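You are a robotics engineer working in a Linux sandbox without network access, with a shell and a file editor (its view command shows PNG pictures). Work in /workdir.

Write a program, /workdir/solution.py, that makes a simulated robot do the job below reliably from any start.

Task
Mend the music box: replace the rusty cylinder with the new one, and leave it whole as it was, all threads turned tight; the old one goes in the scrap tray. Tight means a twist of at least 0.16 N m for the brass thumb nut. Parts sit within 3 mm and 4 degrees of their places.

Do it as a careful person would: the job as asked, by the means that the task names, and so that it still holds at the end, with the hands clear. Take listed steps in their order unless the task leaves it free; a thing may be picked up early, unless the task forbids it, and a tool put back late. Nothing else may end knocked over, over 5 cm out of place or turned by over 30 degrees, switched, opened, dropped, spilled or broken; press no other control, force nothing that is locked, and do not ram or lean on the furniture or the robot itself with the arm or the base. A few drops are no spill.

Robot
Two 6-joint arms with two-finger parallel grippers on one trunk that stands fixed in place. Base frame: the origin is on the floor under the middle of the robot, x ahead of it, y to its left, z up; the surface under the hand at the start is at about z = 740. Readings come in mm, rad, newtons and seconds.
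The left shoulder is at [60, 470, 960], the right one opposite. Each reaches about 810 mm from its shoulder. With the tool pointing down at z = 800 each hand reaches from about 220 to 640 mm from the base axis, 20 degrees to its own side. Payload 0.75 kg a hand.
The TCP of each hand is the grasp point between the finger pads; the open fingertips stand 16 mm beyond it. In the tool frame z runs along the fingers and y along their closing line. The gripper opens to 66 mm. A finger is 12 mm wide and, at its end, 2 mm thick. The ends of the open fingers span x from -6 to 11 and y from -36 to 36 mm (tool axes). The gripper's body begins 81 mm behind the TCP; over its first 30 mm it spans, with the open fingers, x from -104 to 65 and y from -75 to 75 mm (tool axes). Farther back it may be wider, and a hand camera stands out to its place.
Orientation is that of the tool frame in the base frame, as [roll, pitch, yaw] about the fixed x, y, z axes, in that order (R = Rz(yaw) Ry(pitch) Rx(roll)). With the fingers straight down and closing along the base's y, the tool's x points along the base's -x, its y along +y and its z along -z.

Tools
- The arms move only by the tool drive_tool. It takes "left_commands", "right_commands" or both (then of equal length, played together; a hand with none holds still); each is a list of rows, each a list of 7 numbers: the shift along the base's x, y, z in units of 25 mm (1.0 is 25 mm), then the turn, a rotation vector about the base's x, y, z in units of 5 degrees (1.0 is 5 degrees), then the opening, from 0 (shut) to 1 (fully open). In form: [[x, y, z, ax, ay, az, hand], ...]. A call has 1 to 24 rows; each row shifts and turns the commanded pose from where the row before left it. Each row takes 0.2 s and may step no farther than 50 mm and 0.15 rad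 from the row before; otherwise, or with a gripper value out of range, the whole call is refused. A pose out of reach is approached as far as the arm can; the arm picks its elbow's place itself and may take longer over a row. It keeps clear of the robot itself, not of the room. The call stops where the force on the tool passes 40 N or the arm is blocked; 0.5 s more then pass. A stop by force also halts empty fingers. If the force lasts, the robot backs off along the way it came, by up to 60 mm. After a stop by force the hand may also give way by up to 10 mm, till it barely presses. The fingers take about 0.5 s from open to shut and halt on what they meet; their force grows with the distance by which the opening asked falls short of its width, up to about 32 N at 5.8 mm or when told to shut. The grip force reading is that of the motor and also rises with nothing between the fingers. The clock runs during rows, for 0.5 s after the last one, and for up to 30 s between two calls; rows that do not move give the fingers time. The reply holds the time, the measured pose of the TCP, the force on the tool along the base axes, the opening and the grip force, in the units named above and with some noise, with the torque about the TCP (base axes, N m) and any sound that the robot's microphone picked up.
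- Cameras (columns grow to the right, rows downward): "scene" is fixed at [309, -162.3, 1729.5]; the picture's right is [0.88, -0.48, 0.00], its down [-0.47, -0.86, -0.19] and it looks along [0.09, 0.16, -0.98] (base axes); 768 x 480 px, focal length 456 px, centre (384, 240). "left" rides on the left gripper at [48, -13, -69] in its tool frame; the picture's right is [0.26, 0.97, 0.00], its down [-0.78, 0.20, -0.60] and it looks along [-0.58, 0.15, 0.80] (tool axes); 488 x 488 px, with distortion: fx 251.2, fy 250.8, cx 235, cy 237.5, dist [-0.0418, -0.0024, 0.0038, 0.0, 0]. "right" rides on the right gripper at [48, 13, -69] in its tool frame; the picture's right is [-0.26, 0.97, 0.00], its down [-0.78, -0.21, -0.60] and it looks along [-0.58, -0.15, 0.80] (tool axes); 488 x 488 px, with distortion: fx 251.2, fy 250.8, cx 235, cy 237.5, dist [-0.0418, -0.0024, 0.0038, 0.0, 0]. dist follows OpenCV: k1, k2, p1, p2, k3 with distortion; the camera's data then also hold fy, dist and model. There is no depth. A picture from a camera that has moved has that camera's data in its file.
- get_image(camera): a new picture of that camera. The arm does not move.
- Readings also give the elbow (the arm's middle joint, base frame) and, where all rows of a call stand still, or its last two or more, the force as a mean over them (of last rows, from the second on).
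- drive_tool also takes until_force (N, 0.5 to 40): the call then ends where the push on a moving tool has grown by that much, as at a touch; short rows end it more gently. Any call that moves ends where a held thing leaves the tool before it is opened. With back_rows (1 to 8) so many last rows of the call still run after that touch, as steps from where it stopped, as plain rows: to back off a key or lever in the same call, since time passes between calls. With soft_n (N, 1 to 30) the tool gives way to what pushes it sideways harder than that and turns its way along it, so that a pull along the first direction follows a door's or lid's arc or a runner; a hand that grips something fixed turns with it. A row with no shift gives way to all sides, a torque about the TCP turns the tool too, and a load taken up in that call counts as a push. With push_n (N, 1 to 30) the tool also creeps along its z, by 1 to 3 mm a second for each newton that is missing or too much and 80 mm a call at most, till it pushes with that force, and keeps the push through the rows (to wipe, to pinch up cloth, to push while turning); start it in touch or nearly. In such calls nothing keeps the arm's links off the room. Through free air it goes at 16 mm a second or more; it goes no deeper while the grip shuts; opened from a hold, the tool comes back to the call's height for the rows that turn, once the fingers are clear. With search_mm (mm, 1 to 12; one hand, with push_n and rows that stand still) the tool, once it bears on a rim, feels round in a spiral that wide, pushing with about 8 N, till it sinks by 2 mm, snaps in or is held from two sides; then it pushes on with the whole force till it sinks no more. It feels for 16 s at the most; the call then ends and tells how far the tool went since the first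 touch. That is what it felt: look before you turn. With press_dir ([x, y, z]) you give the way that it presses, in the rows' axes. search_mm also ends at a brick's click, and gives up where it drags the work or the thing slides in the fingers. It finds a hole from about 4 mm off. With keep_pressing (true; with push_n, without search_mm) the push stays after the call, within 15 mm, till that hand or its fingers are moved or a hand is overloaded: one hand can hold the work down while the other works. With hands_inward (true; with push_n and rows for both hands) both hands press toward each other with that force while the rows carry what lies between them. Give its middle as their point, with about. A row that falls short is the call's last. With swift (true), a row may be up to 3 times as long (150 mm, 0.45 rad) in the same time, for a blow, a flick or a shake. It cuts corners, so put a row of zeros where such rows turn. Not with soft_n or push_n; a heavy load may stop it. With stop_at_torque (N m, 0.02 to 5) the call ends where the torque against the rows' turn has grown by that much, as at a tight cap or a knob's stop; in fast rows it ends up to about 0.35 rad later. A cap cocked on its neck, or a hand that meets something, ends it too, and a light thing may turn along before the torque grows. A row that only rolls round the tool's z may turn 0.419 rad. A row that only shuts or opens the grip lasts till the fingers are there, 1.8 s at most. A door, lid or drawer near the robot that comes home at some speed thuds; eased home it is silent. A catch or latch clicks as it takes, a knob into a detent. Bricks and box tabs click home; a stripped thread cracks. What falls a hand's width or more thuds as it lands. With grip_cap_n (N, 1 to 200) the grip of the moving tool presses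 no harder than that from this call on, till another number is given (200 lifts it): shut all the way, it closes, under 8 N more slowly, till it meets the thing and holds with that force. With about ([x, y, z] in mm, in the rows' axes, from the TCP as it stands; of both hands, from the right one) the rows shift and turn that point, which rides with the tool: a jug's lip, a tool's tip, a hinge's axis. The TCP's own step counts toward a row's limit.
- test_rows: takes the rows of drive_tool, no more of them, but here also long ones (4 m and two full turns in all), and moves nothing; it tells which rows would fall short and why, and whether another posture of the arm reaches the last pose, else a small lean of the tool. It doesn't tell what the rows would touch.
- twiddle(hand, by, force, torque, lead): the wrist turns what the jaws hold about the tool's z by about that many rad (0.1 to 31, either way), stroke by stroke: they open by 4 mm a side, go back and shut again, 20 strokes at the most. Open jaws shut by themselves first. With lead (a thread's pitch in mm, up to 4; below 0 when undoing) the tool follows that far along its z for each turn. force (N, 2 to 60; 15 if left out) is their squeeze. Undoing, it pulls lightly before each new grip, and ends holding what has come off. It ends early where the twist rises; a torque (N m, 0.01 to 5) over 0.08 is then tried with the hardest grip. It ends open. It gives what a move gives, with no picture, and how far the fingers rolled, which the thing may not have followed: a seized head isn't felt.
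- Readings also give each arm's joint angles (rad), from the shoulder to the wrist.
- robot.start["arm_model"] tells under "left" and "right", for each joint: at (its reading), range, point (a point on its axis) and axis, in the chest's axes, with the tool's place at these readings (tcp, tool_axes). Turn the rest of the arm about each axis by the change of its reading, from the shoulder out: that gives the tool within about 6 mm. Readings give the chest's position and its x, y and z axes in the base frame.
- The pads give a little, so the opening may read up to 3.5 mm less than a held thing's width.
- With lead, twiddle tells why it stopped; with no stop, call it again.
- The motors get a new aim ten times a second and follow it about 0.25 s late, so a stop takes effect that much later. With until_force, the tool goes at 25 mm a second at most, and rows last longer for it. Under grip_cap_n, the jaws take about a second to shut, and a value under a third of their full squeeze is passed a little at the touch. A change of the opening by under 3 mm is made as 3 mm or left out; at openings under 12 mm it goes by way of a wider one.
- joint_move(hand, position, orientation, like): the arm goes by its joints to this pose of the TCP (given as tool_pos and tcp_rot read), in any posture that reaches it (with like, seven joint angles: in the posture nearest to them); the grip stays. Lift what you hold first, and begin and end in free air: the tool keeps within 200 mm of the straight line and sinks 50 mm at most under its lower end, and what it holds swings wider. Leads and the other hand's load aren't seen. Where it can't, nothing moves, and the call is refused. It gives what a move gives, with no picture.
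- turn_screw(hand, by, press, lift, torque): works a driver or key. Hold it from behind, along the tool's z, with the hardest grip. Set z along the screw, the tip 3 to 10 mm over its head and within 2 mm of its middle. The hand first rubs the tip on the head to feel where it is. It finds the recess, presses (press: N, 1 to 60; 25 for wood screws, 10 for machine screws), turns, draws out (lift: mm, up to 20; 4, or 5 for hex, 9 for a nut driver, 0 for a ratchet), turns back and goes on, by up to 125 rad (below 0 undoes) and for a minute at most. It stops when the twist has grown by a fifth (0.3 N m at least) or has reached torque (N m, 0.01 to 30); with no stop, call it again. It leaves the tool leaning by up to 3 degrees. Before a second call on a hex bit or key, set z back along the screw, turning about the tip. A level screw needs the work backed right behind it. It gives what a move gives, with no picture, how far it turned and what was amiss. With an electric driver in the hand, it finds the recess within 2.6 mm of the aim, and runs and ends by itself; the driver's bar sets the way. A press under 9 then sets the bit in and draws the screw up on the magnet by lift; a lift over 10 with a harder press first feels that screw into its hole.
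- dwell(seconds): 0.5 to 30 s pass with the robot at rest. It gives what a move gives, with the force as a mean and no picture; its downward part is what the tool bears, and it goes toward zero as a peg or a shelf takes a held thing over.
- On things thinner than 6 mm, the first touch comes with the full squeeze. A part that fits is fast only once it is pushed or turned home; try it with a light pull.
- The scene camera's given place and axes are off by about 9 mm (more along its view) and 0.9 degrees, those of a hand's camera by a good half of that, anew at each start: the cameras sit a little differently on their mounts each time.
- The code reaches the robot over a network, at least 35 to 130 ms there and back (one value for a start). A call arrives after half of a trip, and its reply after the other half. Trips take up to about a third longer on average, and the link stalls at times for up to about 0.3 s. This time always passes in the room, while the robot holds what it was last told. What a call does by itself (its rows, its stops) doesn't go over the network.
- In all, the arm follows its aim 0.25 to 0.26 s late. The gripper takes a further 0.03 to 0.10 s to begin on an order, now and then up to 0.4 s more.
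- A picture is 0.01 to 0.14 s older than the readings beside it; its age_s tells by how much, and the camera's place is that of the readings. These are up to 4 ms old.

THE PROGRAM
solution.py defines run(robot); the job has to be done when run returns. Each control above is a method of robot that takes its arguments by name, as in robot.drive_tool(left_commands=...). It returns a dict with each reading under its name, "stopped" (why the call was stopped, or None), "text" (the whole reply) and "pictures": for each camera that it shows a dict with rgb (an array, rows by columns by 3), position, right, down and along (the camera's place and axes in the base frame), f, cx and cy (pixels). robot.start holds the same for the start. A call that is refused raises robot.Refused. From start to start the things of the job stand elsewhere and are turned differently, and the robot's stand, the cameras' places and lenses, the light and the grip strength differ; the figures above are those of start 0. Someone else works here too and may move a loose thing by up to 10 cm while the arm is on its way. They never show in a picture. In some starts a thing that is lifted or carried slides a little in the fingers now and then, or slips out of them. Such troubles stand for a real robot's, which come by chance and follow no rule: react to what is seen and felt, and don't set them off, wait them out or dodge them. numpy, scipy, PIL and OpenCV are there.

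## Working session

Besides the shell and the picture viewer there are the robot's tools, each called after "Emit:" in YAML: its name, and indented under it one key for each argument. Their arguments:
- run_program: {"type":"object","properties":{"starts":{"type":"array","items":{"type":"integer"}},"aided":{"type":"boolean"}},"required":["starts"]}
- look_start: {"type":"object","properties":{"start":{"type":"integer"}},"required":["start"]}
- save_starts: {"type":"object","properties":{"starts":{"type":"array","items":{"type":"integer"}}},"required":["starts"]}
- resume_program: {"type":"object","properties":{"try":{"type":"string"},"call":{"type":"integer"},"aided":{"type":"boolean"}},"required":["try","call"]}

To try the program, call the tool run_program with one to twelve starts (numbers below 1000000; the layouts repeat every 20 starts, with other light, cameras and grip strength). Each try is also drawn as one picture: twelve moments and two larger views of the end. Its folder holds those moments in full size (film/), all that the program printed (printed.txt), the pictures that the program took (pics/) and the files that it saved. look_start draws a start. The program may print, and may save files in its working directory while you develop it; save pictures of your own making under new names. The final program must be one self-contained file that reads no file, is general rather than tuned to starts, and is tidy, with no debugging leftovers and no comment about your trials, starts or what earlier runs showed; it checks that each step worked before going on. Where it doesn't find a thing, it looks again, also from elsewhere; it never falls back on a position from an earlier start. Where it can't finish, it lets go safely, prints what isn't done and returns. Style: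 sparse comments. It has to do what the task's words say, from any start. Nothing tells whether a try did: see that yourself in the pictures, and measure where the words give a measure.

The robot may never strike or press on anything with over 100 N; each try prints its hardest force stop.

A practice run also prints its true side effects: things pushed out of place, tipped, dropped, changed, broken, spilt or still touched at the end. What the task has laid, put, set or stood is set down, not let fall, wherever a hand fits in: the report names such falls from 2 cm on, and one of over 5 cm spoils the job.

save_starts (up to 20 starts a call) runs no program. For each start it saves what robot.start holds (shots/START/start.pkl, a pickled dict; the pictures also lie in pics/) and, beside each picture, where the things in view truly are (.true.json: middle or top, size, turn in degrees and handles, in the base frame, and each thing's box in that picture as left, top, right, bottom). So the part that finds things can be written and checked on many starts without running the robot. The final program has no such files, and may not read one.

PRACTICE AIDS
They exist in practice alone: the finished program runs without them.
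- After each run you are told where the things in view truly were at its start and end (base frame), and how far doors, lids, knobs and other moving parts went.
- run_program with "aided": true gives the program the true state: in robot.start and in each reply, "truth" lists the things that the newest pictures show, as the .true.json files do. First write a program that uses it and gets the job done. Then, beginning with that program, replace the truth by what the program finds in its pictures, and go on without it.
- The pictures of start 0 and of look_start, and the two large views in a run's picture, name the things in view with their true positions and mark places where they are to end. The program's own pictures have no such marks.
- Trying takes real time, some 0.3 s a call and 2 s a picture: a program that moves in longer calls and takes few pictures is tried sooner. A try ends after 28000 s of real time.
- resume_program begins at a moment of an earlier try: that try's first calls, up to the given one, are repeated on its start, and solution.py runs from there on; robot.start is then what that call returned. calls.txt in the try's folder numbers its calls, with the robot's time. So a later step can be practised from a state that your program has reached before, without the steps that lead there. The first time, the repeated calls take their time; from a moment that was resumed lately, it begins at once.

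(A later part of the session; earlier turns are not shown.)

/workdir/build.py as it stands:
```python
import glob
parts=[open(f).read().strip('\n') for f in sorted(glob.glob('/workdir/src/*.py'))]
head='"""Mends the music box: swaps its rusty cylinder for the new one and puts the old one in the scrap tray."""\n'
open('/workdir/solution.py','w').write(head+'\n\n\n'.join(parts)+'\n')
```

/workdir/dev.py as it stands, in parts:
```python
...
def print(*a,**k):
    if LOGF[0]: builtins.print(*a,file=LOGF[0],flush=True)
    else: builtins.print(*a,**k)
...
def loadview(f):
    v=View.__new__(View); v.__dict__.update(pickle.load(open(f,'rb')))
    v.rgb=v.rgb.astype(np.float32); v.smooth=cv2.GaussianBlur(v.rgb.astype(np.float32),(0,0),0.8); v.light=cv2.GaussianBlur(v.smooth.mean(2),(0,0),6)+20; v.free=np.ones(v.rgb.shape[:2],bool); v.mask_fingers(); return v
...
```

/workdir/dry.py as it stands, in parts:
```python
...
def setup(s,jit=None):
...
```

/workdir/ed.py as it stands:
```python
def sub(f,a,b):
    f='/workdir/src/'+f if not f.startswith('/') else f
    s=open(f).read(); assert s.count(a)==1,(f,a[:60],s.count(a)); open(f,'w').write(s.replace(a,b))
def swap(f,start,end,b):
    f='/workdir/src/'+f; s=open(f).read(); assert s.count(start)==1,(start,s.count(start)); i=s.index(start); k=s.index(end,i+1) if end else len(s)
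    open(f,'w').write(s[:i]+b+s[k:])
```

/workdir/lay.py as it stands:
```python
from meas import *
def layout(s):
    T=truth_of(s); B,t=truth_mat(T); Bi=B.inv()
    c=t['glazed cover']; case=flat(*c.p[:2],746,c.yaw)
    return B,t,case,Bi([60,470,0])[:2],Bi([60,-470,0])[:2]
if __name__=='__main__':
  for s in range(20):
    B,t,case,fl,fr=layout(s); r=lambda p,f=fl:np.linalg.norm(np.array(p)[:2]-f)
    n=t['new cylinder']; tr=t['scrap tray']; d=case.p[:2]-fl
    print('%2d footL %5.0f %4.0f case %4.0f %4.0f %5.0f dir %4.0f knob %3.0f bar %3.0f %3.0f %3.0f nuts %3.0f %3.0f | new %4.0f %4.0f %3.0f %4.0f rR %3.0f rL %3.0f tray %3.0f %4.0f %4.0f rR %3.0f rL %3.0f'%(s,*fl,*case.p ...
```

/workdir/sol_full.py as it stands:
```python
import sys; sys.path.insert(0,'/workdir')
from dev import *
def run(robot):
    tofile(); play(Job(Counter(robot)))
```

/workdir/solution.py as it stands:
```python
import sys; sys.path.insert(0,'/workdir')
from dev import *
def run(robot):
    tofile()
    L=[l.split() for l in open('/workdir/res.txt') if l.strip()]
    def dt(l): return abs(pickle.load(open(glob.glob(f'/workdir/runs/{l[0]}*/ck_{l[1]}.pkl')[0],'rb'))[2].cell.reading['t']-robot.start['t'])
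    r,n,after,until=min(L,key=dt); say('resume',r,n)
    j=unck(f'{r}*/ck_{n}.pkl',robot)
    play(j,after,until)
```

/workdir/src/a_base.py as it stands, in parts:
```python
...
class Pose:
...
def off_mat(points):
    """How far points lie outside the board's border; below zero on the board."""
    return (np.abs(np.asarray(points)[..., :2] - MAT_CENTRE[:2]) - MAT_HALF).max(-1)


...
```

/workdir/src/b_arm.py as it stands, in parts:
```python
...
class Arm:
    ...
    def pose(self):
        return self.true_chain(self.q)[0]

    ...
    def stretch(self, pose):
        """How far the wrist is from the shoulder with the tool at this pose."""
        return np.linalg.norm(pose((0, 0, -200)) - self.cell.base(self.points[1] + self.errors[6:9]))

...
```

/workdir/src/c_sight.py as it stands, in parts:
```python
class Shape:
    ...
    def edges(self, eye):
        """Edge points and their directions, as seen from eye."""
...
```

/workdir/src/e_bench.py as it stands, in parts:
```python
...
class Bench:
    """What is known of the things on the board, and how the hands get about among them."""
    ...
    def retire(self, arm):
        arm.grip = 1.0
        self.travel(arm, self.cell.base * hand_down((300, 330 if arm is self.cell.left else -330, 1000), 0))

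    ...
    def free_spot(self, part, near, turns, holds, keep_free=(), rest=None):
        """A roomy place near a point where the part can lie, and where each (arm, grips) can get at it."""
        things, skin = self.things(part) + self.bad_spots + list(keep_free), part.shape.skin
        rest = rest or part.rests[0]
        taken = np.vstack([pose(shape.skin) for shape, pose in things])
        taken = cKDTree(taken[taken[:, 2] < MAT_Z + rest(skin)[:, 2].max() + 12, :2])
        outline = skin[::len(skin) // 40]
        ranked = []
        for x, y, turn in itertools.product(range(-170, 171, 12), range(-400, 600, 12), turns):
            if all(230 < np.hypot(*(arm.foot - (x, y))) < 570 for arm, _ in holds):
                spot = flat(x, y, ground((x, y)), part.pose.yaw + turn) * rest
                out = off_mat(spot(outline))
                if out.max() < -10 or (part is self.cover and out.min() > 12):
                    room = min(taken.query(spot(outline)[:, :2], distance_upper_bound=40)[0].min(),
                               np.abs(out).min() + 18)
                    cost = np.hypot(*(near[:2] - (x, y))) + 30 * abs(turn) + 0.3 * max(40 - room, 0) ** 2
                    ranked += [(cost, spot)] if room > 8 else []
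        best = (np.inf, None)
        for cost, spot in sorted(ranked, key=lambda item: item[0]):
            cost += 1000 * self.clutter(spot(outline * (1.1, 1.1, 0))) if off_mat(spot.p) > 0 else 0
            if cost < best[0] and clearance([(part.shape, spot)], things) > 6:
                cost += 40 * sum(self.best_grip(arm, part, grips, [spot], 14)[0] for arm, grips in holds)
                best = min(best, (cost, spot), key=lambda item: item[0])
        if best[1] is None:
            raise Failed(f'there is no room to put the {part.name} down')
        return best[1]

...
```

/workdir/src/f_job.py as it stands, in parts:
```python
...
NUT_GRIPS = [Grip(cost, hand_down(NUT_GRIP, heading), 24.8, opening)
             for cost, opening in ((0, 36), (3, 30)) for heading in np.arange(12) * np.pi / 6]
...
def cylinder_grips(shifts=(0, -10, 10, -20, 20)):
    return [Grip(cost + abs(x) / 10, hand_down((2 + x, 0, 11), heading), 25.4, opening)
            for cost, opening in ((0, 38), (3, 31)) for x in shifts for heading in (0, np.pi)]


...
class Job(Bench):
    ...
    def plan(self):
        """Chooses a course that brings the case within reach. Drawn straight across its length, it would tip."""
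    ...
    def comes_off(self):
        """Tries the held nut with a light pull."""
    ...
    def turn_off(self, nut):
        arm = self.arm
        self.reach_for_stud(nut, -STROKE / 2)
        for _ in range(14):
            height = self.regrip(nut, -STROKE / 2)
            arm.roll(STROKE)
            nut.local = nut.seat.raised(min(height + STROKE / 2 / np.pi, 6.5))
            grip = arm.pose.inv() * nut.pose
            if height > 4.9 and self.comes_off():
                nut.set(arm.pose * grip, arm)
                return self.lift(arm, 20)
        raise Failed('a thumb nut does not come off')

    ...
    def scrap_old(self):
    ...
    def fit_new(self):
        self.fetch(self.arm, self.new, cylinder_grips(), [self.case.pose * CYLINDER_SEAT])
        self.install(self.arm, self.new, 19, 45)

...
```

View /workdir/v/o1.png

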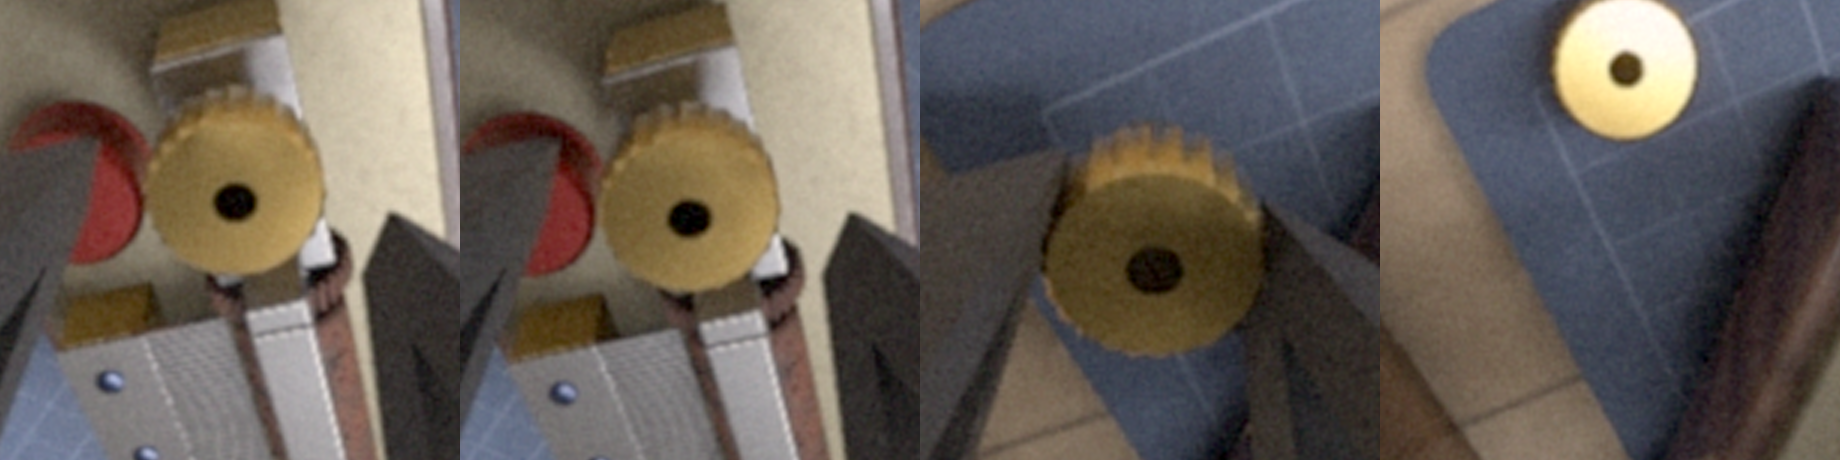

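```bash
cd /workdir && python3 - <<'E'
from ed import *
sub('f_job.py','''            grip = arm.pose.inv() * nut.pose
            if height > 4.9 and self.comes_off():
                nut.set(arm.pose * grip, arm)
''','''            between_pads = Pose(arm.pose.inv()(nut.pose.p) * (1, 0, 1), NUT_GRIPS[0].tool.R)
            if height > 4.9 and self.comes_off():
                nut.set(arm.pose * between_pads, arm)
''')
E
cat > t48.py <<'E'
from dev import *
print(NUT_GRIPS[0].tool.R, NUT_GRIPS[0].tool.inv().R)
v=loadview('runs/067_start438/views/051.pkl')
g=v.tool*NUT_GRIPS[0].tool.inv()
for sp in ((2,0,3,0,0,0),(8,0,8,0,0.3,0)):
    k=Fit([v],NUT,g,sp,[],v.tool); l=v.tool.inv()*k.pose
    print('%.2f x%4.1f z%4.1f t%5.1f'%(k.share,*l(21*UP)[[0,2]],np.degrees(np.arctan2(l.R[0,2],-l.R[2,2]))))
E
python3 t48.py; grep -n "\.set(" src/*.py | grep -i "arm)" 
```

```text
[[-1.  0.  0.]
 [ 0.  1.  0.]
 [ 0.  0. -1.]] [[-1.  0.  0.]
 [ 0.  1.  0.]
 [ 0.  0. -1.]]
0.54 x 1.2 z 9.7 t -0.0
0.55 x 1.2 z 9.6 t  0.5
src/e_bench.py:261:            part.set(fit.pose, arm)
src/e_bench.py:379:                part.set(arm.pose * Pose().moved(off * part.loose) * part.grip.skew * part.grip.tool.inv(), arm)
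src/f_job.py:100:                    self.held(arm).set(self.held(arm).pose)
src/f_job.py:350:                nut.set(arm.pose * between_pads, arm)
```

Emit:
resume_program:
  try: "066_start435"
  call: 374
  aided: true

```text
start 435: the program ran to its end; ended at 561 s after 58 calls; force stops 0; side effects: none; picture: runs/068_start435/film.png
truly, at the start (base frame, mm): walnut music box case middle [439.0, 102.0, 788.0], turned -37.0 degrees; new cylinder middle [361.0, -274.0, 760.0], turned -104.0 degrees; steel bridge middle [438.0, 118.0, 830.0], turned -37.0 degrees; glazed cover middle [431.0, 109.0, 832.0], turned -37.0 degrees; brass thumb nut middle [372.0, 167.0, 836.0], turned -37.0 degrees; brass thumb nut middle [504.0, 69.0, 836.0], turned -37.0 degrees; rusty cylinder middle [438.0, 118.0, 815.0], turned -37.0 degrees; scrap tray top [491.0, -254.0, 750.0], turned -90.0 degrees; blue craft board middle [407.0, 8.0, 755.0], turned -90.0 degrees; scrap tray middle [491.0, -254.0, 759.0], turned -90.0 degrees
truly, at the end (base frame, mm): walnut music box case middle [400.0, 141.0, 788.0], turned -35.0 degrees; new cylinder middle [361.0, -274.0, 761.0], turned -104.0 degrees; steel bridge middle [398.0, 157.0, 830.0], turned -35.0 degrees; glazed cover middle [431.0, 545.0, 787.0], turned -14.0 degrees; brass thumb nut middle [334.0, 342.0, 759.0], turned -146.0 degrees; brass thumb nut middle [524.0, 269.0, 759.0], turned -143.0 degrees; rusty cylinder middle [399.0, 157.0, 815.0], turned -35.0 degrees; scrap tray top [491.0, -254.0, 750.0], turned -90.0 degrees; blue craft board middle [407.0, 8.0, 755.0], turned -90.0 degrees; scrap tray middle [491.0, -254.0, 759.0], turned -90.0 degrees; music box leaflet middle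 [723.0, -33.0, 873.0], turned -96.0 degrees
resume 066_start435 mishap2
done 432 560.5 cpu 7 MB 172
```

```bash
cd /workdir && sed -n 60,100p dry.py; time python3 dry.py 2>&1 | tail -22 | cut -c1-220
```

```text
    def snap(col,*ps): draw(j,im,col,[(p.shape,p.pose) for p in ps])
    try:
        with contextlib.redirect_stdout(io.StringIO()):
            j.retire(j.helper); j.busy=None
            j.take_cover_off(); snap((255,120,0),j.cover)
            j.slide_case(j.course); snap((255,255,255),j.case)
            for nut in j.nuts: j.unscrew(nut); snap((255,255,0),nut)
            j.take_bridge_off(); snap((0,255,255),j.bridge)
            j.scrap_old(); snap((255,0,0),j.old)
            j.fit_new(); j.fit_bridge()
            if hasattr(j,'screw_on'):
                Job.run_down=lambda s,nut,seat:s.let_go(s.arm,nut,s.case.pose*seat,s.case)
                for nut in j.nuts: j.screw_on(nut)
                j.slide_case(j.course[::-1]); j.fit_cover(); j.retire(j.arm)
    except Failed as e: msg=str(e)
    cv2.putText(im,f'{s} {msg}',(2,10),0,.35,(255,255,0))
    print(s,msg,'shift',*[c.p[:2]-j.home.p[:2] for c in j.course[1:]],'%.0fs'%(time.time()-t0),flush=True)
    return im
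if __name__=='__main__':
    S=[int(a) for a in sys.argv[1:]] or range(20)
    sheet([one(s) for s in S],4)
0 ok shift [0. 0.] [-24.  96.] 17s
1 ok shift [0. 0.] [-16.  72.] 17s
2 ok shift [0. 0.] [-80.  72.] 16s
3 ok shift [0. 0.] [-32.  40.] 15s
4 ok shift [0. 0.] [0. 0.] 16s
5 ok shift [0. 0.] [0. 0.] 16s
6 ok shift [0. 0.] [-40.  40.] 14s
7 ok shift [0. 0.] [-24.  80.] 15s
8 ok shift [0. 0.] [-64.  72.] 15s
9 ok shift [0. 0.] [-64. 160.] 16s
10 ok shift [0. 0.] [0. 0.] 15s
11 ok shift [0. 0.] [-32.  96.] 16s
12 ok shift [0. 0.] [0. 0.] 17s
13 ok shift [0. 0.] [0. 0.] 14s
14 ok shift [0. 0.] [-24.  32.] 17s
15 ok shift [0. 0.] [-40.  32.] 17s
16 ok shift [0. 0.] [-72. 160.] 19s
17 ok shift [0. 0.] [  0. 112.] 17s
18 ok shift [0. 0.] [-16. 160.] 15s
19 ok shift [0. 0.] [-56.  72.] 16s
real	5m21.447s
user	5m21.187s
sys	0m0.137s
```

```bash
cd /workdir && diff -r src_bak066 src | head -80
```

```text
diff -r src_bak066/b_arm.py src/b_arm.py
143a144,151
>     def stay(self, rows, **options):
>         """Plays rows that leave the wrist's command where it is. The joints may yet creep toward it."""
>         aim = self.aim
>         stopped = self.drive(rows, **options)
>         if not stopped:
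>             self.slack = aim - self.q - DROOP
>         return stopped
> 
145c153
<         return self.drive(np.zeros((rows, 6)), **options)
---
>         return self.stay(np.zeros((rows, 6)), **options)
202c210
<             stopped = self.drive([row] * min(n - i, 24), **options)
---
>             stopped = self.stay([row] * min(n - i, 24), **options)
205c213
<         self.slack[5] = FRICTION_BAND[5] * np.sign(angle)
---
>             self.slack[5] = FRICTION_BAND[5] * np.sign(angle)
diff -r src_bak066/e_bench.py src/e_bench.py
257c257,258
<             wide = self.fit(part, [view], part.pose, part.loose * (8, 0, 8, 0.05, 0.3, 0.15), view.tool)
---
>             spread = part.loose * (8, 0, 8, 0.05, 0, 0.15) + (0, 0, 0, 0, 0.3, 0)
>             wide = self.fit(part, [view], part.pose, spread, view.tool)
463c464,465
<         reached = arm.joints_for(tool.raised(9)) is not None
---
>         doubt = min(6 + 6 * sum(shape is part.shape for shape, _ in self.bad_spots), 18)
>         reached = arm.joints_for(tool.raised(doubt + 3)) is not None
465,466c467,468
<             arm.move(tool.raised(9), step=4.0)
<         if not reached or self.creep(arm, tool) > 6:
---
>             arm.move(tool.raised(doubt + 3), step=4.0)
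>         if not reached or self.creep(arm, tool) > doubt:
diff -r src_bak066/f_job.py src/f_job.py
160c160
<             between = (arm.foot + other.foot) / 2 + (200, 0)
---
>             between = (arm.foot + other.foot) / 2 + (255, 0)
348c348
<             grip = arm.pose.inv() * nut.pose
---
>             between_pads = Pose(arm.pose.inv()(nut.pose.p) * (1, 0, 1), NUT_GRIPS[0].tool.R)
350c350
<                 nut.set(arm.pose * grip, arm)
---
>                 nut.set(arm.pose * between_pads, arm)
391a392,394
>             if nut.local.tilt < np.pi - 0.1:
>                 self.lift(arm, 20)
>                 raise Failed('a thumb nut sits askew in the fingers')
```

View /workdir/v/o1.png

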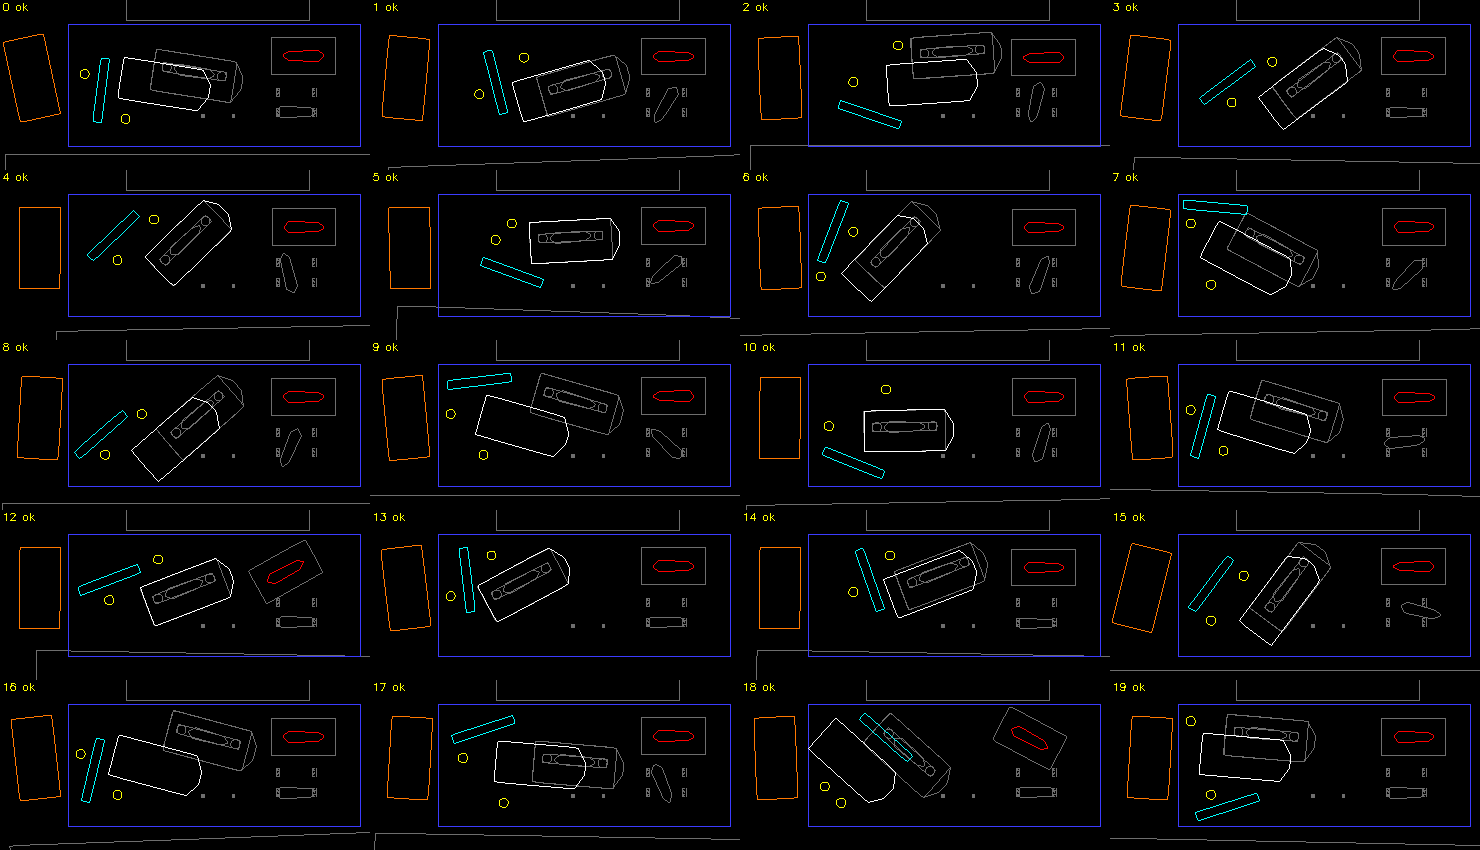

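```bash
cd /workdir && cat > t50.py <<'E'
from dry import *
for s in range(20):
    j=setup(s); out=[]
    with contextlib.redirect_stdout(io.StringIO()):
        j.retire(j.helper); j.busy=None
        j.plan(); j.case.set(j.course[-1])
        for p in (j.cover,j.bridge,*j.nuts): p.lost=True; p.set(p.pose)
        _put=Bench.put
        def put(self,arm,part,spot): out.append((spot.p[:2],round(np.degrees(spot.yaw)),[round(a.stretch(spot*cylinder_grips()[0].tool)) for a in j.cell.arms])); _put(self,arm,part,spot)
        Bench.put=put
        j.scrap_old(); j.fit_new()
        Bench.put=_put
    print(s,out[0],out[2:])
E
python3 t50.py
```

```text
0 (array([-74.,  -4.]), 171, [520, 543]) [(array([-86.,  -4.]), -23, [524, 540])]
1 (array([-122.,  -76.]), -52, [551, 493]) [(array([-122.,  -88.]), 126, [548, 488])]
2 (array([-98., -88.]), 161, [563, 458]) [(array([-98., -88.]), 167, [563, 457])]
3 (array([-122.,  -88.]), -53, [542, 505]) [(array([-122.,  -88.]), -45, [542, 506])]
4 (array([-122., -136.]), -136, [496, 535]) []
5 (array([ -74., -112.]), -20, [551, 496]) [(array([ -74., -112.]), 176, [544, 492])]
6 (array([-134.,   80.]), -89, [500, 535]) [(array([-134.,   80.]), -89, [500, 536])]
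7 (array([-134.,   44.]), -96, [506, 529]) [(array([-134.,   20.]), 90, [516, 520])]
8 (array([-98.,  -4.]), -4, [539, 539]) [(array([-134.,  -16.]), 90, [524, 515])]
9 (array([-74.,  -4.]), 164, [541, 525]) [(array([-110.,   -4.]), 1, [533, 513])]
10 (array([-134.,  -16.]), -89, [524, 511]) [(array([-110.,   -4.]), 5, [521, 542])]
11 (array([-62.,   8.]), -175, [541, 530]) [(array([-62.,   8.]), -174, [541, 530])]
12 (array([ -50., -100.]), 21, [525, 545]) [(array([ -62., -100.]), -157, [518, 529])]
13 (array([-146.,  -76.]), -85, [542, 525]) [(array([-146.,  -76.]), -90, [542, 524])]
14 (array([-38., -40.]), -69, [534, 543]) [(array([-38., -40.]), -68, [534, 543])]
15 (array([-110.,   -4.]), 8, [534, 525]) [(array([-98.,  -4.]), -172, [535, 522])]
16 (array([-98.,  -4.]), -173, [510, 543]) [(array([-110.,   -4.]), 0, [510, 544])]
17 (array([-98.,  -4.]), -5, [520, 541]) [(array([-110.,   -4.]), 180, [508, 530])]
18 (array([-146.,   32.]), -87, [535, 526]) [(array([-146.,   32.]), -90, [534, 526])]
19 (array([-134.,   32.]), -95, [522, 514]) [(array([-134.,   32.]), -90, [522, 514])]
```

```bash
cd /workdir && python3 - <<'E'
from ed import *
sub('e_bench.py','''                    cost = np.hypot(*(near[:2] - (x, y))) + 30 * abs(turn) + 0.3 * max(40 - room, 0) ** 2
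''','''                    cost = np.hypot(*(near[:2] - (x, y))) + 30 * abs(turn) + 0.3 * max(40 - room, 0) ** 2
                    cost += max(off_mat(spot.p) + 80, 0) * {CYLINDER: 3, NUT: 1}.get(part.shape, 0)
''')
sub('e_bench.py','''        """A roomy place near a point where the part can lie, and where each (arm, grips) can get at it."""''',
'''        """A roomy place near a point where each (arm, grips) can get at the part. What rolls stays off the edges."""''')
E
python3 t50.py
```

```text
0 (array([-74.,  -4.]), 171, [520, 543]) [(array([-86.,  -4.]), -23, [524, 540])]
1 (array([-122.,  -76.]), -52, [551, 493]) [(array([-110.,  -88.]), 149, [554, 491])]
2 (array([-98., -88.]), 161, [563, 458]) [(array([-98., -88.]), 167, [563, 457])]
3 (array([ -98., -100.]), -8, [560, 512]) [(array([ -98., -100.]), -180, [554, 506])]
4 (array([ -98., -124.]), -1, [499, 565]) []
5 (array([ -74., -112.]), -20, [551, 496]) [(array([ -74., -112.]), 176, [544, 492])]
6 (array([-50.,  68.]), -66, [554, 565]) [(array([-98.,  92.]), 1, [505, 571])]
7 (array([-98.,  -4.]), -163, [558, 503]) [(array([-98.,  -4.]), -180, [557, 505])]
8 (array([-98.,  -4.]), -4, [539, 539]) [(array([-98.,  -4.]), 180, [532, 533])]
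9 (array([-74.,  -4.]), 164, [541, 525]) [(array([-74.,  -4.]), 1, [549, 530])]
10 (array([-110.,   -4.]), 1, [522, 541]) [(array([-110.,   -4.]), 5, [521, 542])]
11 (array([-62.,   8.]), -175, [541, 530]) [(array([-62.,   8.]), -174, [541, 530])]
12 (array([ -50., -100.]), 21, [525, 545]) [(array([ -62., -100.]), -157, [518, 529])]
13 (array([-134.,  -76.]), -62, [548, 532]) [(array([-134.,  -76.]), -67, [548, 532])]
14 (array([-38., -40.]), -69, [534, 543]) [(array([-38., -40.]), -68, [534, 543])]
15 (array([-86.,  -4.]), -14, [548, 534]) [(array([-98.,  -4.]), -172, [535, 522])]
16 (array([-98.,  -4.]), -173, [510, 543]) [(array([-86.,  -4.]), -23, [524, 552])]
17 (array([-98.,  -4.]), -5, [520, 541]) [(array([-110.,   -4.]), 180, [508, 530])]
18 (array([-134.,   32.]), -87, [540, 532]) [(array([-134.,   32.]), -90, [540, 532])]
19 (array([-38.,  32.]), -95, [567, 562]) [(array([-38.,  32.]), -90, [567, 562])]
```

```bash
cd /workdir && python3 build.py && cp solution.py cand_069.py && awk 'length>120' cand_069.py; cp sol_full.py solution.py
```

```text
(no output)
```

Emit:
run_program:
  starts: [444,445,446,447,448,449,450,451,452,453,454,455]
  aided: true

```text
start 444: the program ran to its end; ended at 1245 s after 998 calls; force stops 0; side effects: none; picture: runs/069_start444/film.png
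truly, at the start (base frame, mm): walnut music box case middle [446.0, 239.0, 788.0], turned -47.0 degrees; new cylinder middle [345.0, -46.0, 760.0], turned 13.0 degrees; steel bridge middle [447.0, 255.0, 830.0], turned -47.0 degrees; glazed cover middle [438.0, 246.0, 832.0], turned -47.0 degrees; brass thumb nut middle [392.0, 315.0, 836.0], turned -47.0 degrees; brass thumb nut middle [503.0, 194.0, 836.0], turned -47.0 degrees; rusty cylinder middle [447.0, 255.0, 815.0], turned -47.0 degrees; scrap tray top [480.0, -95.0, 750.0], turned -91.0 degrees; scrap tray middle [480.0, -95.0, 759.0], turned -91.0 degrees; blue craft board middle [401.0, 169.0, 755.0], turned -91.0 degrees
truly, at the end (base frame, mm): walnut music box case middle [445.0, 239.0, 788.0], turned -47.0 degrees; new cylinder middle [446.0, 255.0, 815.0], turned -47.0 degrees; steel bridge middle [447.0, 255.0, 830.0], turned -47.0 degrees; glazed cover middle [439.0, 246.0, 832.0], turned -47.0 degrees; brass thumb nut middle [391.0, 315.0, 836.0], turned -23.0 degrees; brass thumb nut middle [502.0, 195.0, 836.0], turned -178.0 degrees; rusty cylinder middle [479.0, -94.0, 765.0], turned -92.0 degrees; scrap tray top [480.0, -95.0, 750.0], turned -91.0 degrees; blue craft board middle [402.0, 169.0, 755.0], turned -91.0 degrees; scrap tray middle [480.0, -95.0, 759.0], turned -91.0 degrees; keepsake box middle [595.0, -450.0, 764.0], turned -90.0 degrees
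! mishap in nut0 Failed('the thumb nut has slipped from the fingers') call 181
done 998 1245.0 cpu 58 MB 208

start 445: the program ran to its end; ended at 1208 s after 940 calls; force stops 0; side effects: none; picture: runs/069_start445/film.png
truly, at the start (base frame, mm): walnut music box case middle [395.0, 128.0, 788.0], turned -85.0 degrees; new cylinder middle [319.0, -145.0, 760.0], turned 133.0 degrees; steel bridge middle [406.0, 139.0, 830.0], turned -85.0 degrees; glazed cover middle [394.0, 138.0, 832.0], turned -85.0 degrees; brass thumb nut middle [400.0, 221.0, 836.0], turned -85.0 degrees; brass thumb nut middle [413.0, 58.0, 836.0], turned -85.0 degrees; rusty cylinder middle [406.0, 139.0, 815.0], turned -85.0 degrees; scrap tray top [449.0, -162.0, 750.0], turned -88.0 degrees; blue craft board middle [353.0, 96.0, 755.0], turned -88.0 degrees; scrap tray middle [449.0, -162.0, 759.0], turned -88.0 degrees; music box leaflet middle [692.0, 96.0, 873.0], turned -86.0 degrees
truly, at the end (base frame, mm): walnut music box case middle [392.0, 128.0, 788.0], turned -86.0 degrees; new cylinder middle [403.0, 140.0, 815.0], turned -86.0 degrees; steel bridge middle [404.0, 139.0, 830.0], turned -86.0 degrees; glazed cover middle [392.0, 138.0, 832.0], turned -86.0 degrees; brass thumb nut middle [398.0, 221.0, 836.0], turned 151.0 degrees; brass thumb nut middle [409.0, 57.0, 836.0], turned 107.0 degrees; rusty cylinder middle [449.0, -163.0, 764.0], turned -88.0 degrees; scrap tray top [450.0, -162.0, 750.0], turned -88.0 degrees; scrap tray middle [450.0, -162.0, 759.0], turned -88.0 degrees; blue craft board middle [354.0, 96.0, 755.0], turned -88.0 degrees; keepsake box middle [545.0, -500.0, 764.0], turned -90.0 degrees
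done 940 1207.8 cpu 38 MB 208

start 446: the program ran to its end; ended at 1277 s after 1043 calls; force stops 0; side effects: none; picture: runs/069_start446/film.png
truly, at the start (base frame, mm): walnut music box case middle [452.0, 112.0, 788.0], turned -45.0 degrees; new cylinder middle [348.0, -296.0, 760.0], turned -22.0 degrees; steel bridge middle [453.0, 128.0, 830.0], turned -45.0 degrees; glazed cover middle [444.0, 120.0, 832.0], turned -45.0 degrees; brass thumb nut middle [395.0, 186.0, 836.0], turned -45.0 degrees; brass thumb nut middle [510.0, 70.0, 836.0], turned -45.0 degrees; rusty cylinder middle [453.0, 128.0, 815.0], turned -45.0 degrees; scrap tray top [488.0, -310.0, 750.0], turned -91.0 degrees; blue craft board middle [410.0, -46.0, 755.0], turned -91.0 degrees; scrap tray middle [488.0, -310.0, 759.0], turned -91.0 degrees
truly, at the end (base frame, mm): walnut music box case middle [452.0, 113.0, 788.0], turned -46.0 degrees; new cylinder middle [454.0, 128.0, 815.0], turned -46.0 degrees; steel bridge middle [453.0, 129.0, 830.0], turned -46.0 degrees; glazed cover middle [445.0, 121.0, 832.0], turned -46.0 degrees; brass thumb nut middle [397.0, 188.0, 836.0], turned -158.0 degrees; brass thumb nut middle [510.0, 70.0, 836.0], turned -158.0 degrees; rusty cylinder middle [490.0, -310.0, 765.0], turned -92.0 degrees; scrap tray top [488.0, -310.0, 750.0], turned -91.0 degrees; scrap tray middle [488.0, -310.0, 759.0], turned -91.0 degrees; blue craft board middle [410.0, -46.0, 755.0], turned -91.0 degrees
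done 1043 1277.1 cpu 40 MB 207

start 447: the program ran to its end; ended at 1298 s after 1043 calls; force stops 0; side effects: none; picture: runs/069_start447/film.png
truly, at the start (base frame, mm): walnut music box case middle [425.0, 127.0, 788.0], turned -119.0 degrees; new cylinder middle [349.0, -260.0, 760.0], turned 134.0 degrees; steel bridge middle [440.0, 130.0, 830.0], turned -119.0 degrees; glazed cover middle [430.0, 136.0, 832.0], turned -119.0 degrees; brass thumb nut middle [480.0, 202.0, 836.0], turned -119.0 degrees; brass thumb nut middle [401.0, 58.0, 836.0], turned -119.0 degrees; rusty cylinder middle [440.0, 130.0, 815.0], turned -119.0 degrees; scrap tray top [491.0, -281.0, 750.0], turned -91.0 degrees; blue craft board middle [411.0, -17.0, 755.0], turned -91.0 degrees; scrap tray middle [491.0, -281.0, 759.0], turned -91.0 degrees; music box leaflet middle [740.0, 18.0, 873.0], turned -91.0 degrees
truly, at the end (base frame, mm): walnut music box case middle [426.0, 126.0, 788.0], turned -119.0 degrees; new cylinder middle [441.0, 130.0, 815.0], turned -119.0 degrees; steel bridge middle [440.0, 129.0, 830.0], turned -120.0 degrees; glazed cover middle [431.0, 136.0, 832.0], turned -119.0 degrees; brass thumb nut middle [481.0, 201.0, 836.0], turned 10.0 degrees; brass thumb nut middle [401.0, 58.0, 836.0], turned 111.0 degrees; rusty cylinder middle [490.0, -281.0, 765.0], turned -91.0 degrees; scrap tray top [492.0, -281.0, 750.0], turned -91.0 degrees; scrap tray middle [492.0, -281.0, 759.0], turned -91.0 degrees; blue craft board middle [412.0, -18.0, 755.0], turned -91.0 degrees
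! mishap in open Failed('the cover has slipped from the fingers') call 58
done 1043 1298.2 cpu 48 MB 208

start 448: the program ran to its end; ended at 1233 s after 1020 calls; force stops 0; side effects: none; picture: runs/069_start448/film.png
truly, at the start (base frame, mm): walnut music box case middle [444.0, 50.0, 788.0], turned -49.0 degrees; new cylinder middle [350.0, -207.0, 760.0], turned 157.0 degrees; steel bridge middle [447.0, 66.0, 830.0], turned -49.0 degrees; glazed cover middle [438.0, 58.0, 832.0], turned -49.0 degrees; brass thumb nut middle [394.0, 128.0, 836.0], turned -49.0 degrees; brass thumb nut middle [500.0, 3.0, 836.0], turned -49.0 degrees; rusty cylinder middle [447.0, 66.0, 815.0], turned -49.0 degrees; scrap tray top [499.0, -247.0, 750.0], turned -90.0 degrees; blue craft board middle [415.0, 15.0, 755.0], turned -90.0 degrees; scrap tray middle [499.0, -247.0, 759.0], turned -90.0 degrees
truly, at the end (base frame, mm): walnut music box case middle [446.0, 52.0, 788.0], turned -49.0 degrees; new cylinder middle [448.0, 67.0, 815.0], turned -49.0 degrees; steel bridge middle [448.0, 68.0, 830.0], turned -49.0 degrees; glazed cover middle [439.0, 59.0, 832.0], turned -49.0 degrees; brass thumb nut middle [394.0, 129.0, 836.0], turned -112.0 degrees; brass thumb nut middle [503.0, 6.0, 836.0], turned -163.0 degrees; rusty cylinder middle [498.0, -245.0, 765.0], turned -90.0 degrees; scrap tray top [499.0, -247.0, 750.0], turned -90.0 degrees; scrap tray middle [499.0, -247.0, 759.0], turned -90.0 degrees; blue craft board middle [415.0, 15.0, 755.0], turned -90.0 degrees
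done 1020 1232.5 cpu 47 MB 208

start 449: the program ran to its end; ended at 1299 s after 1044 calls; force stops 0; side effects: none; picture: runs/069_start449/film.png
truly, at the start (base frame, mm): walnut music box case middle [452.0, 23.0, 788.0], turned -106.0 degrees; new cylinder middle [339.0, -237.0, 760.0], turned 46.0 degrees; steel bridge middle [467.0, 30.0, 830.0], turned -106.0 degrees; glazed cover middle [455.0, 33.0, 832.0], turned -106.0 degrees; brass thumb nut middle [490.0, 109.0, 836.0], turned -106.0 degrees; brass thumb nut middle [444.0, -49.0, 836.0], turned -106.0 degrees; rusty cylinder middle [467.0, 30.0, 815.0], turned -106.0 degrees; scrap tray top [478.0, -259.0, 750.0], turned -90.0 degrees; blue craft board middle [392.0, 3.0, 755.0], turned -90.0 degrees; scrap tray middle [478.0, -259.0, 759.0], turned -90.0 degrees; music box leaflet middle [712.0, -4.0, 873.0], turned -86.0 degrees
truly, at the end (base frame, mm): walnut music box case middle [452.0, 22.0, 788.0], turned -106.0 degrees; new cylinder middle [466.0, 30.0, 815.0], turned -106.0 degrees; steel bridge middle [465.0, 29.0, 830.0], turned -106.0 degrees; glazed cover middle [455.0, 32.0, 832.0], turned -106.0 degrees; brass thumb nut middle [489.0, 108.0, 836.0], turned 132.0 degrees; brass thumb nut middle [443.0, -50.0, 836.0], turned 143.0 degrees; rusty cylinder middle [478.0, -258.0, 765.0], turned 90.0 degrees; scrap tray top [478.0, -258.0, 750.0], turned -90.0 degrees; scrap tray middle [478.0, -258.0, 759.0], turned -90.0 degrees; blue craft board middle [392.0, 3.0, 755.0], turned -90.0 degrees
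done 1044 1299.0 cpu 45 MB 208

start 450: the program ran to its end; ended at 1236 s after 956 calls; force stops 0; side effects: none; picture: runs/069_start450/film.png
truly, at the start (base frame, mm): walnut music box case middle [398.0, 159.0, 788.0], turned -90.0 degrees; new cylinder middle [356.0, -232.0, 760.0], turned -18.0 degrees; steel bridge middle [410.0, 170.0, 830.0], turned -90.0 degrees; glazed cover middle [398.0, 170.0, 832.0], turned -90.0 degrees; brass thumb nut middle [410.0, 252.0, 836.0], turned -90.0 degrees; brass thumb nut middle [410.0, 88.0, 836.0], turned -90.0 degrees; rusty cylinder middle [410.0, 170.0, 815.0], turned -90.0 degrees; blue craft board middle [411.0, 23.0, 755.0], turned -91.0 degrees; scrap tray middle [491.0, -241.0, 759.0], turned -91.0 degrees
truly, at the end (base frame, mm): walnut music box case middle [396.0, 161.0, 788.0], turned -90.0 degrees; new cylinder middle [408.0, 171.0, 815.0], turned -90.0 degrees; steel bridge middle [407.0, 171.0, 830.0], turned -90.0 degrees; glazed cover middle [397.0, 171.0, 832.0], turned -90.0 degrees; brass thumb nut middle [408.0, 253.0, 836.0], turned 143.0 degrees; brass thumb nut middle [408.0, 89.0, 836.0], turned -110.0 degrees; rusty cylinder middle [498.0, -240.0, 765.0], turned 90.0 degrees; scrap tray top [492.0, -241.0, 750.0], turned -91.0 degrees; scrap tray middle [492.0, -241.0, 759.0], turned -91.0 degrees; blue craft board middle [412.0, 23.0, 755.0], turned -91.0 degrees
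! mishap in nut1 Failed('the thumb nut has slipped from the fingers') call 323
done 956 1235.8 cpu 45 MB 201

start 451: the program ran to its end; ended at 1277 s after 1059 calls; force stops 0; side effects: none; picture: runs/069_start451/film.png
truly, at the start (base frame, mm): walnut music box case middle [422.0, 77.0, 788.0], turned -106.0 degrees; new cylinder middle [341.0, -237.0, 760.0], turned -83.0 degrees; steel bridge middle [436.0, 84.0, 830.0], turned -106.0 degrees; glazed cover middle [425.0, 87.0, 832.0], turned -106.0 degrees; brass thumb nut middle [458.0, 163.0, 836.0], turned -106.0 degrees; brass thumb nut middle [414.0, 5.0, 836.0], turned -106.0 degrees; rusty cylinder middle [436.0, 84.0, 815.0], turned -106.0 degrees; scrap tray top [472.0, -264.0, 750.0], turned -89.0 degrees; blue craft board middle [385.0, -2.0, 755.0], turned -89.0 degrees; scrap tray middle [472.0, -264.0, 759.0], turned -89.0 degrees
truly, at the end (base frame, mm): walnut music box case middle [424.0, 78.0, 788.0], turned -106.0 degrees; new cylinder middle [438.0, 85.0, 815.0], turned -106.0 degrees; steel bridge middle [438.0, 85.0, 830.0], turned -105.0 degrees; glazed cover middle [427.0, 88.0, 832.0], turned -106.0 degrees; brass thumb nut middle [460.0, 164.0, 836.0], turned 137.0 degrees; brass thumb nut middle [416.0, 6.0, 836.0], turned 72.0 degrees; rusty cylinder middle [473.0, -263.0, 765.0], turned -90.0 degrees; scrap tray top [472.0, -264.0, 750.0], turned -89.0 degrees; scrap tray middle [472.0, -264.0, 759.0], turned -89.0 degrees; blue craft board middle [385.0, -2.0, 755.0], turned -89.0 degrees
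done 1059 1276.6 cpu 43 MB 215

start 452: the program ran to its end; ended at 1131 s after 883 calls; force stops 0; side effects: none; picture: runs/069_start452/film.png
truly, at the start (base frame, mm): walnut music box case middle [369.0, 196.0, 788.0], turned -68.0 degrees; new cylinder middle [283.0, -122.0, 767.0], turned -89.0 degrees; steel bridge middle [376.0, 211.0, 830.0], turned -68.0 degrees; glazed cover middle [365.0, 206.0, 832.0], turned -68.0 degrees; brass thumb nut middle [345.0, 286.0, 836.0], turned -68.0 degrees; brass thumb nut middle [408.0, 135.0, 836.0], turned -68.0 degrees; rusty cylinder middle [376.0, 211.0, 815.0], turned -68.0 degrees; scrap tray top [431.0, -88.0, 750.0], turned 120.0 degrees; blue craft board middle [357.0, 120.0, 755.0], turned -89.0 degrees; scrap tray middle [431.0, -88.0, 759.0], turned 120.0 degrees; music box leaflet middle [684.0, 63.0, 873.0], turned -96.0 degrees
truly, at the end (base frame, mm): walnut music box case middle [368.0, 197.0, 788.0], turned -67.0 degrees; new cylinder middle [375.0, 211.0, 815.0], turned -67.0 degrees; steel bridge middle [376.0, 211.0, 830.0], turned -67.0 degrees; glazed cover middle [364.0, 206.0, 832.0], turned -67.0 degrees; brass thumb nut middle [343.0, 287.0, 836.0], turned -179.0 degrees; brass thumb nut middle [407.0, 136.0, 836.0], turned 171.0 degrees; rusty cylinder middle [431.0, -87.0, 764.0], turned -60.0 degrees; scrap tray top [431.0, -89.0, 750.0], turned 120.0 degrees; blue craft board middle [357.0, 119.0, 755.0], turned -89.0 degrees; scrap tray middle [431.0, -89.0, 759.0], turned 120.0 degrees; keepsake box middle [545.0, -500.0, 764.0], turned -90.0 degrees
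done 883 1130.5 cpu 46 MB 207

start 453: the program ran to its end; ended at 1691 s after 1225 calls; force stops 0; side effects: none; picture: runs/069_start453/film.png
truly, at the start (base frame, mm): walnut music box case middle [493.0, 255.0, 788.0], turned -62.0 degrees; new cylinder middle [378.0, -158.0, 767.0], turned -90.0 degrees; steel bridge middle [499.0, 270.0, 830.0], turned -62.0 degrees; glazed cover middle [488.0, 264.0, 832.0], turned -62.0 degrees; brass thumb nut middle [461.0, 342.0, 836.0], turned -62.0 degrees; brass thumb nut middle [537.0, 197.0, 836.0], turned -62.0 degrees; rusty cylinder middle [499.0, 270.0, 815.0], turned -62.0 degrees; scrap tray top [543.0, -179.0, 750.0], turned -90.0 degrees; blue craft board middle [457.0, 83.0, 755.0], turned -90.0 degrees; scrap tray middle [543.0, -179.0, 759.0], turned -90.0 degrees
truly, at the end (base frame, mm): walnut music box case middle [489.0, 253.0, 788.0], turned -64.0 degrees; new cylinder middle [495.0, 267.0, 815.0], turned -64.0 degrees; steel bridge middle [496.0, 267.0, 830.0], turned -64.0 degrees; glazed cover middle [484.0, 263.0, 832.0], turned -64.0 degrees; brass thumb nut middle [459.0, 341.0, 836.0], turned 164.0 degrees; brass thumb nut middle [530.0, 194.0, 836.0], turned 174.0 degrees; rusty cylinder middle [534.0, -178.0, 765.0], turned -89.0 degrees; scrap tray top [543.0, -179.0, 750.0], turned -90.0 degrees; scrap tray middle [543.0, -179.0, 759.0], turned -90.0 degrees; blue craft board middle [457.0, 83.0, 755.0], turned -90.0 degrees
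! mishap in open Failed('the cover has slipped from the fingers') call 56
! mishap in nut1 Failed('the thumb nut has slipped from the fingers') call 367
! mishap in scrap Failed('the rusty cylinder has slipped from the fingers') call 649
! mishap in new Failed('the new cylinder has slipped from the fingers') call 743
done 1225 1690.8 cpu 132 MB 200

start 454: the program ran to its end; ended at 1241 s after 1013 calls; force stops 0; side effects: none; picture: runs/069_start454/film.png
truly, at the start (base frame, mm): walnut music box case middle [417.0, 97.0, 788.0], turned -68.0 degrees; new cylinder middle [279.0, -179.0, 767.0], turned -89.0 degrees; steel bridge middle [424.0, 111.0, 830.0], turned -68.0 degrees; glazed cover middle [413.0, 106.0, 832.0], turned -68.0 degrees; brass thumb nut middle [394.0, 187.0, 836.0], turned -68.0 degrees; brass thumb nut middle [455.0, 35.0, 836.0], turned -68.0 degrees; rusty cylinder middle [424.0, 111.0, 815.0], turned -68.0 degrees; scrap tray top [444.0, -200.0, 750.0], turned -89.0 degrees; blue craft board middle [357.0, 62.0, 755.0], turned -89.0 degrees; scrap tray middle [444.0, -200.0, 759.0], turned -89.0 degrees; music box leaflet middle [704.0, 123.0, 873.0], turned -77.0 degrees
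truly, at the end (base frame, mm): walnut music box case middle [418.0, 97.0, 788.0], turned -68.0 degrees; new cylinder middle [425.0, 111.0, 815.0], turned -68.0 degrees; steel bridge middle [424.0, 110.0, 830.0], turned -68.0 degrees; glazed cover middle [414.0, 106.0, 832.0], turned -68.0 degrees; brass thumb nut middle [395.0, 187.0, 836.0], turned 178.0 degrees; brass thumb nut middle [455.0, 35.0, 836.0], turned 165.0 degrees; rusty cylinder middle [444.0, -199.0, 765.0], turned -90.0 degrees; scrap tray top [444.0, -199.0, 750.0], turned -90.0 degrees; scrap tray middle [444.0, -199.0, 759.0], turned -90.0 degrees; blue craft board middle [357.0, 62.0, 755.0], turned -90.0 degrees; keepsake box middle [545.0, -550.0, 764.0], turned -90.0 degrees
done 1013 1240.7 cpu 40 MB 207

start 455: the program ran to its end; ended at 1220 s after 1002 calls; force stops 0; side effects: none; picture: runs/069_start455/film.png
truly, at the start (base frame, mm): walnut music box case middle [439.0, 102.0, 788.0], turned -37.0 degrees; new cylinder middle [361.0, -274.0, 760.0], turned -104.0 degrees; steel bridge middle [438.0, 118.0, 830.0], turned -37.0 degrees; glazed cover middle [431.0, 109.0, 832.0], turned -37.0 degrees; brass thumb nut middle [372.0, 167.0, 836.0], turned -37.0 degrees; brass thumb nut middle [504.0, 69.0, 836.0], turned -37.0 degrees; rusty cylinder middle [438.0, 118.0, 815.0], turned -37.0 degrees; scrap tray top [492.0, -254.0, 750.0], turned -90.0 degrees; blue craft board middle [407.0, 8.0, 755.0], turned -90.0 degrees; scrap tray middle [492.0, -254.0, 759.0], turned -90.0 degrees; music box leaflet middle [723.0, -33.0, 873.0], turned -96.0 degrees
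truly, at the end (base frame, mm): walnut music box case middle [439.0, 103.0, 788.0], turned -37.0 degrees; new cylinder middle [439.0, 118.0, 815.0], turned -38.0 degrees; steel bridge middle [438.0, 118.0, 830.0], turned -37.0 degrees; glazed cover middle [431.0, 109.0, 832.0], turned -38.0 degrees; brass thumb nut middle [373.0, 169.0, 836.0], turned -161.0 degrees; brass thumb nut middle [503.0, 69.0, 836.0], turned -159.0 degrees; rusty cylinder middle [489.0, -254.0, 765.0], turned -90.0 degrees; scrap tray top [492.0, -254.0, 750.0], turned -90.0 degrees; scrap tray middle [492.0, -254.0, 759.0], turned -90.0 degrees; blue craft board middle [407.0, 8.0, 755.0], turned -90.0 degrees
done 1002 1220.3 cpu 39 MB 201
```

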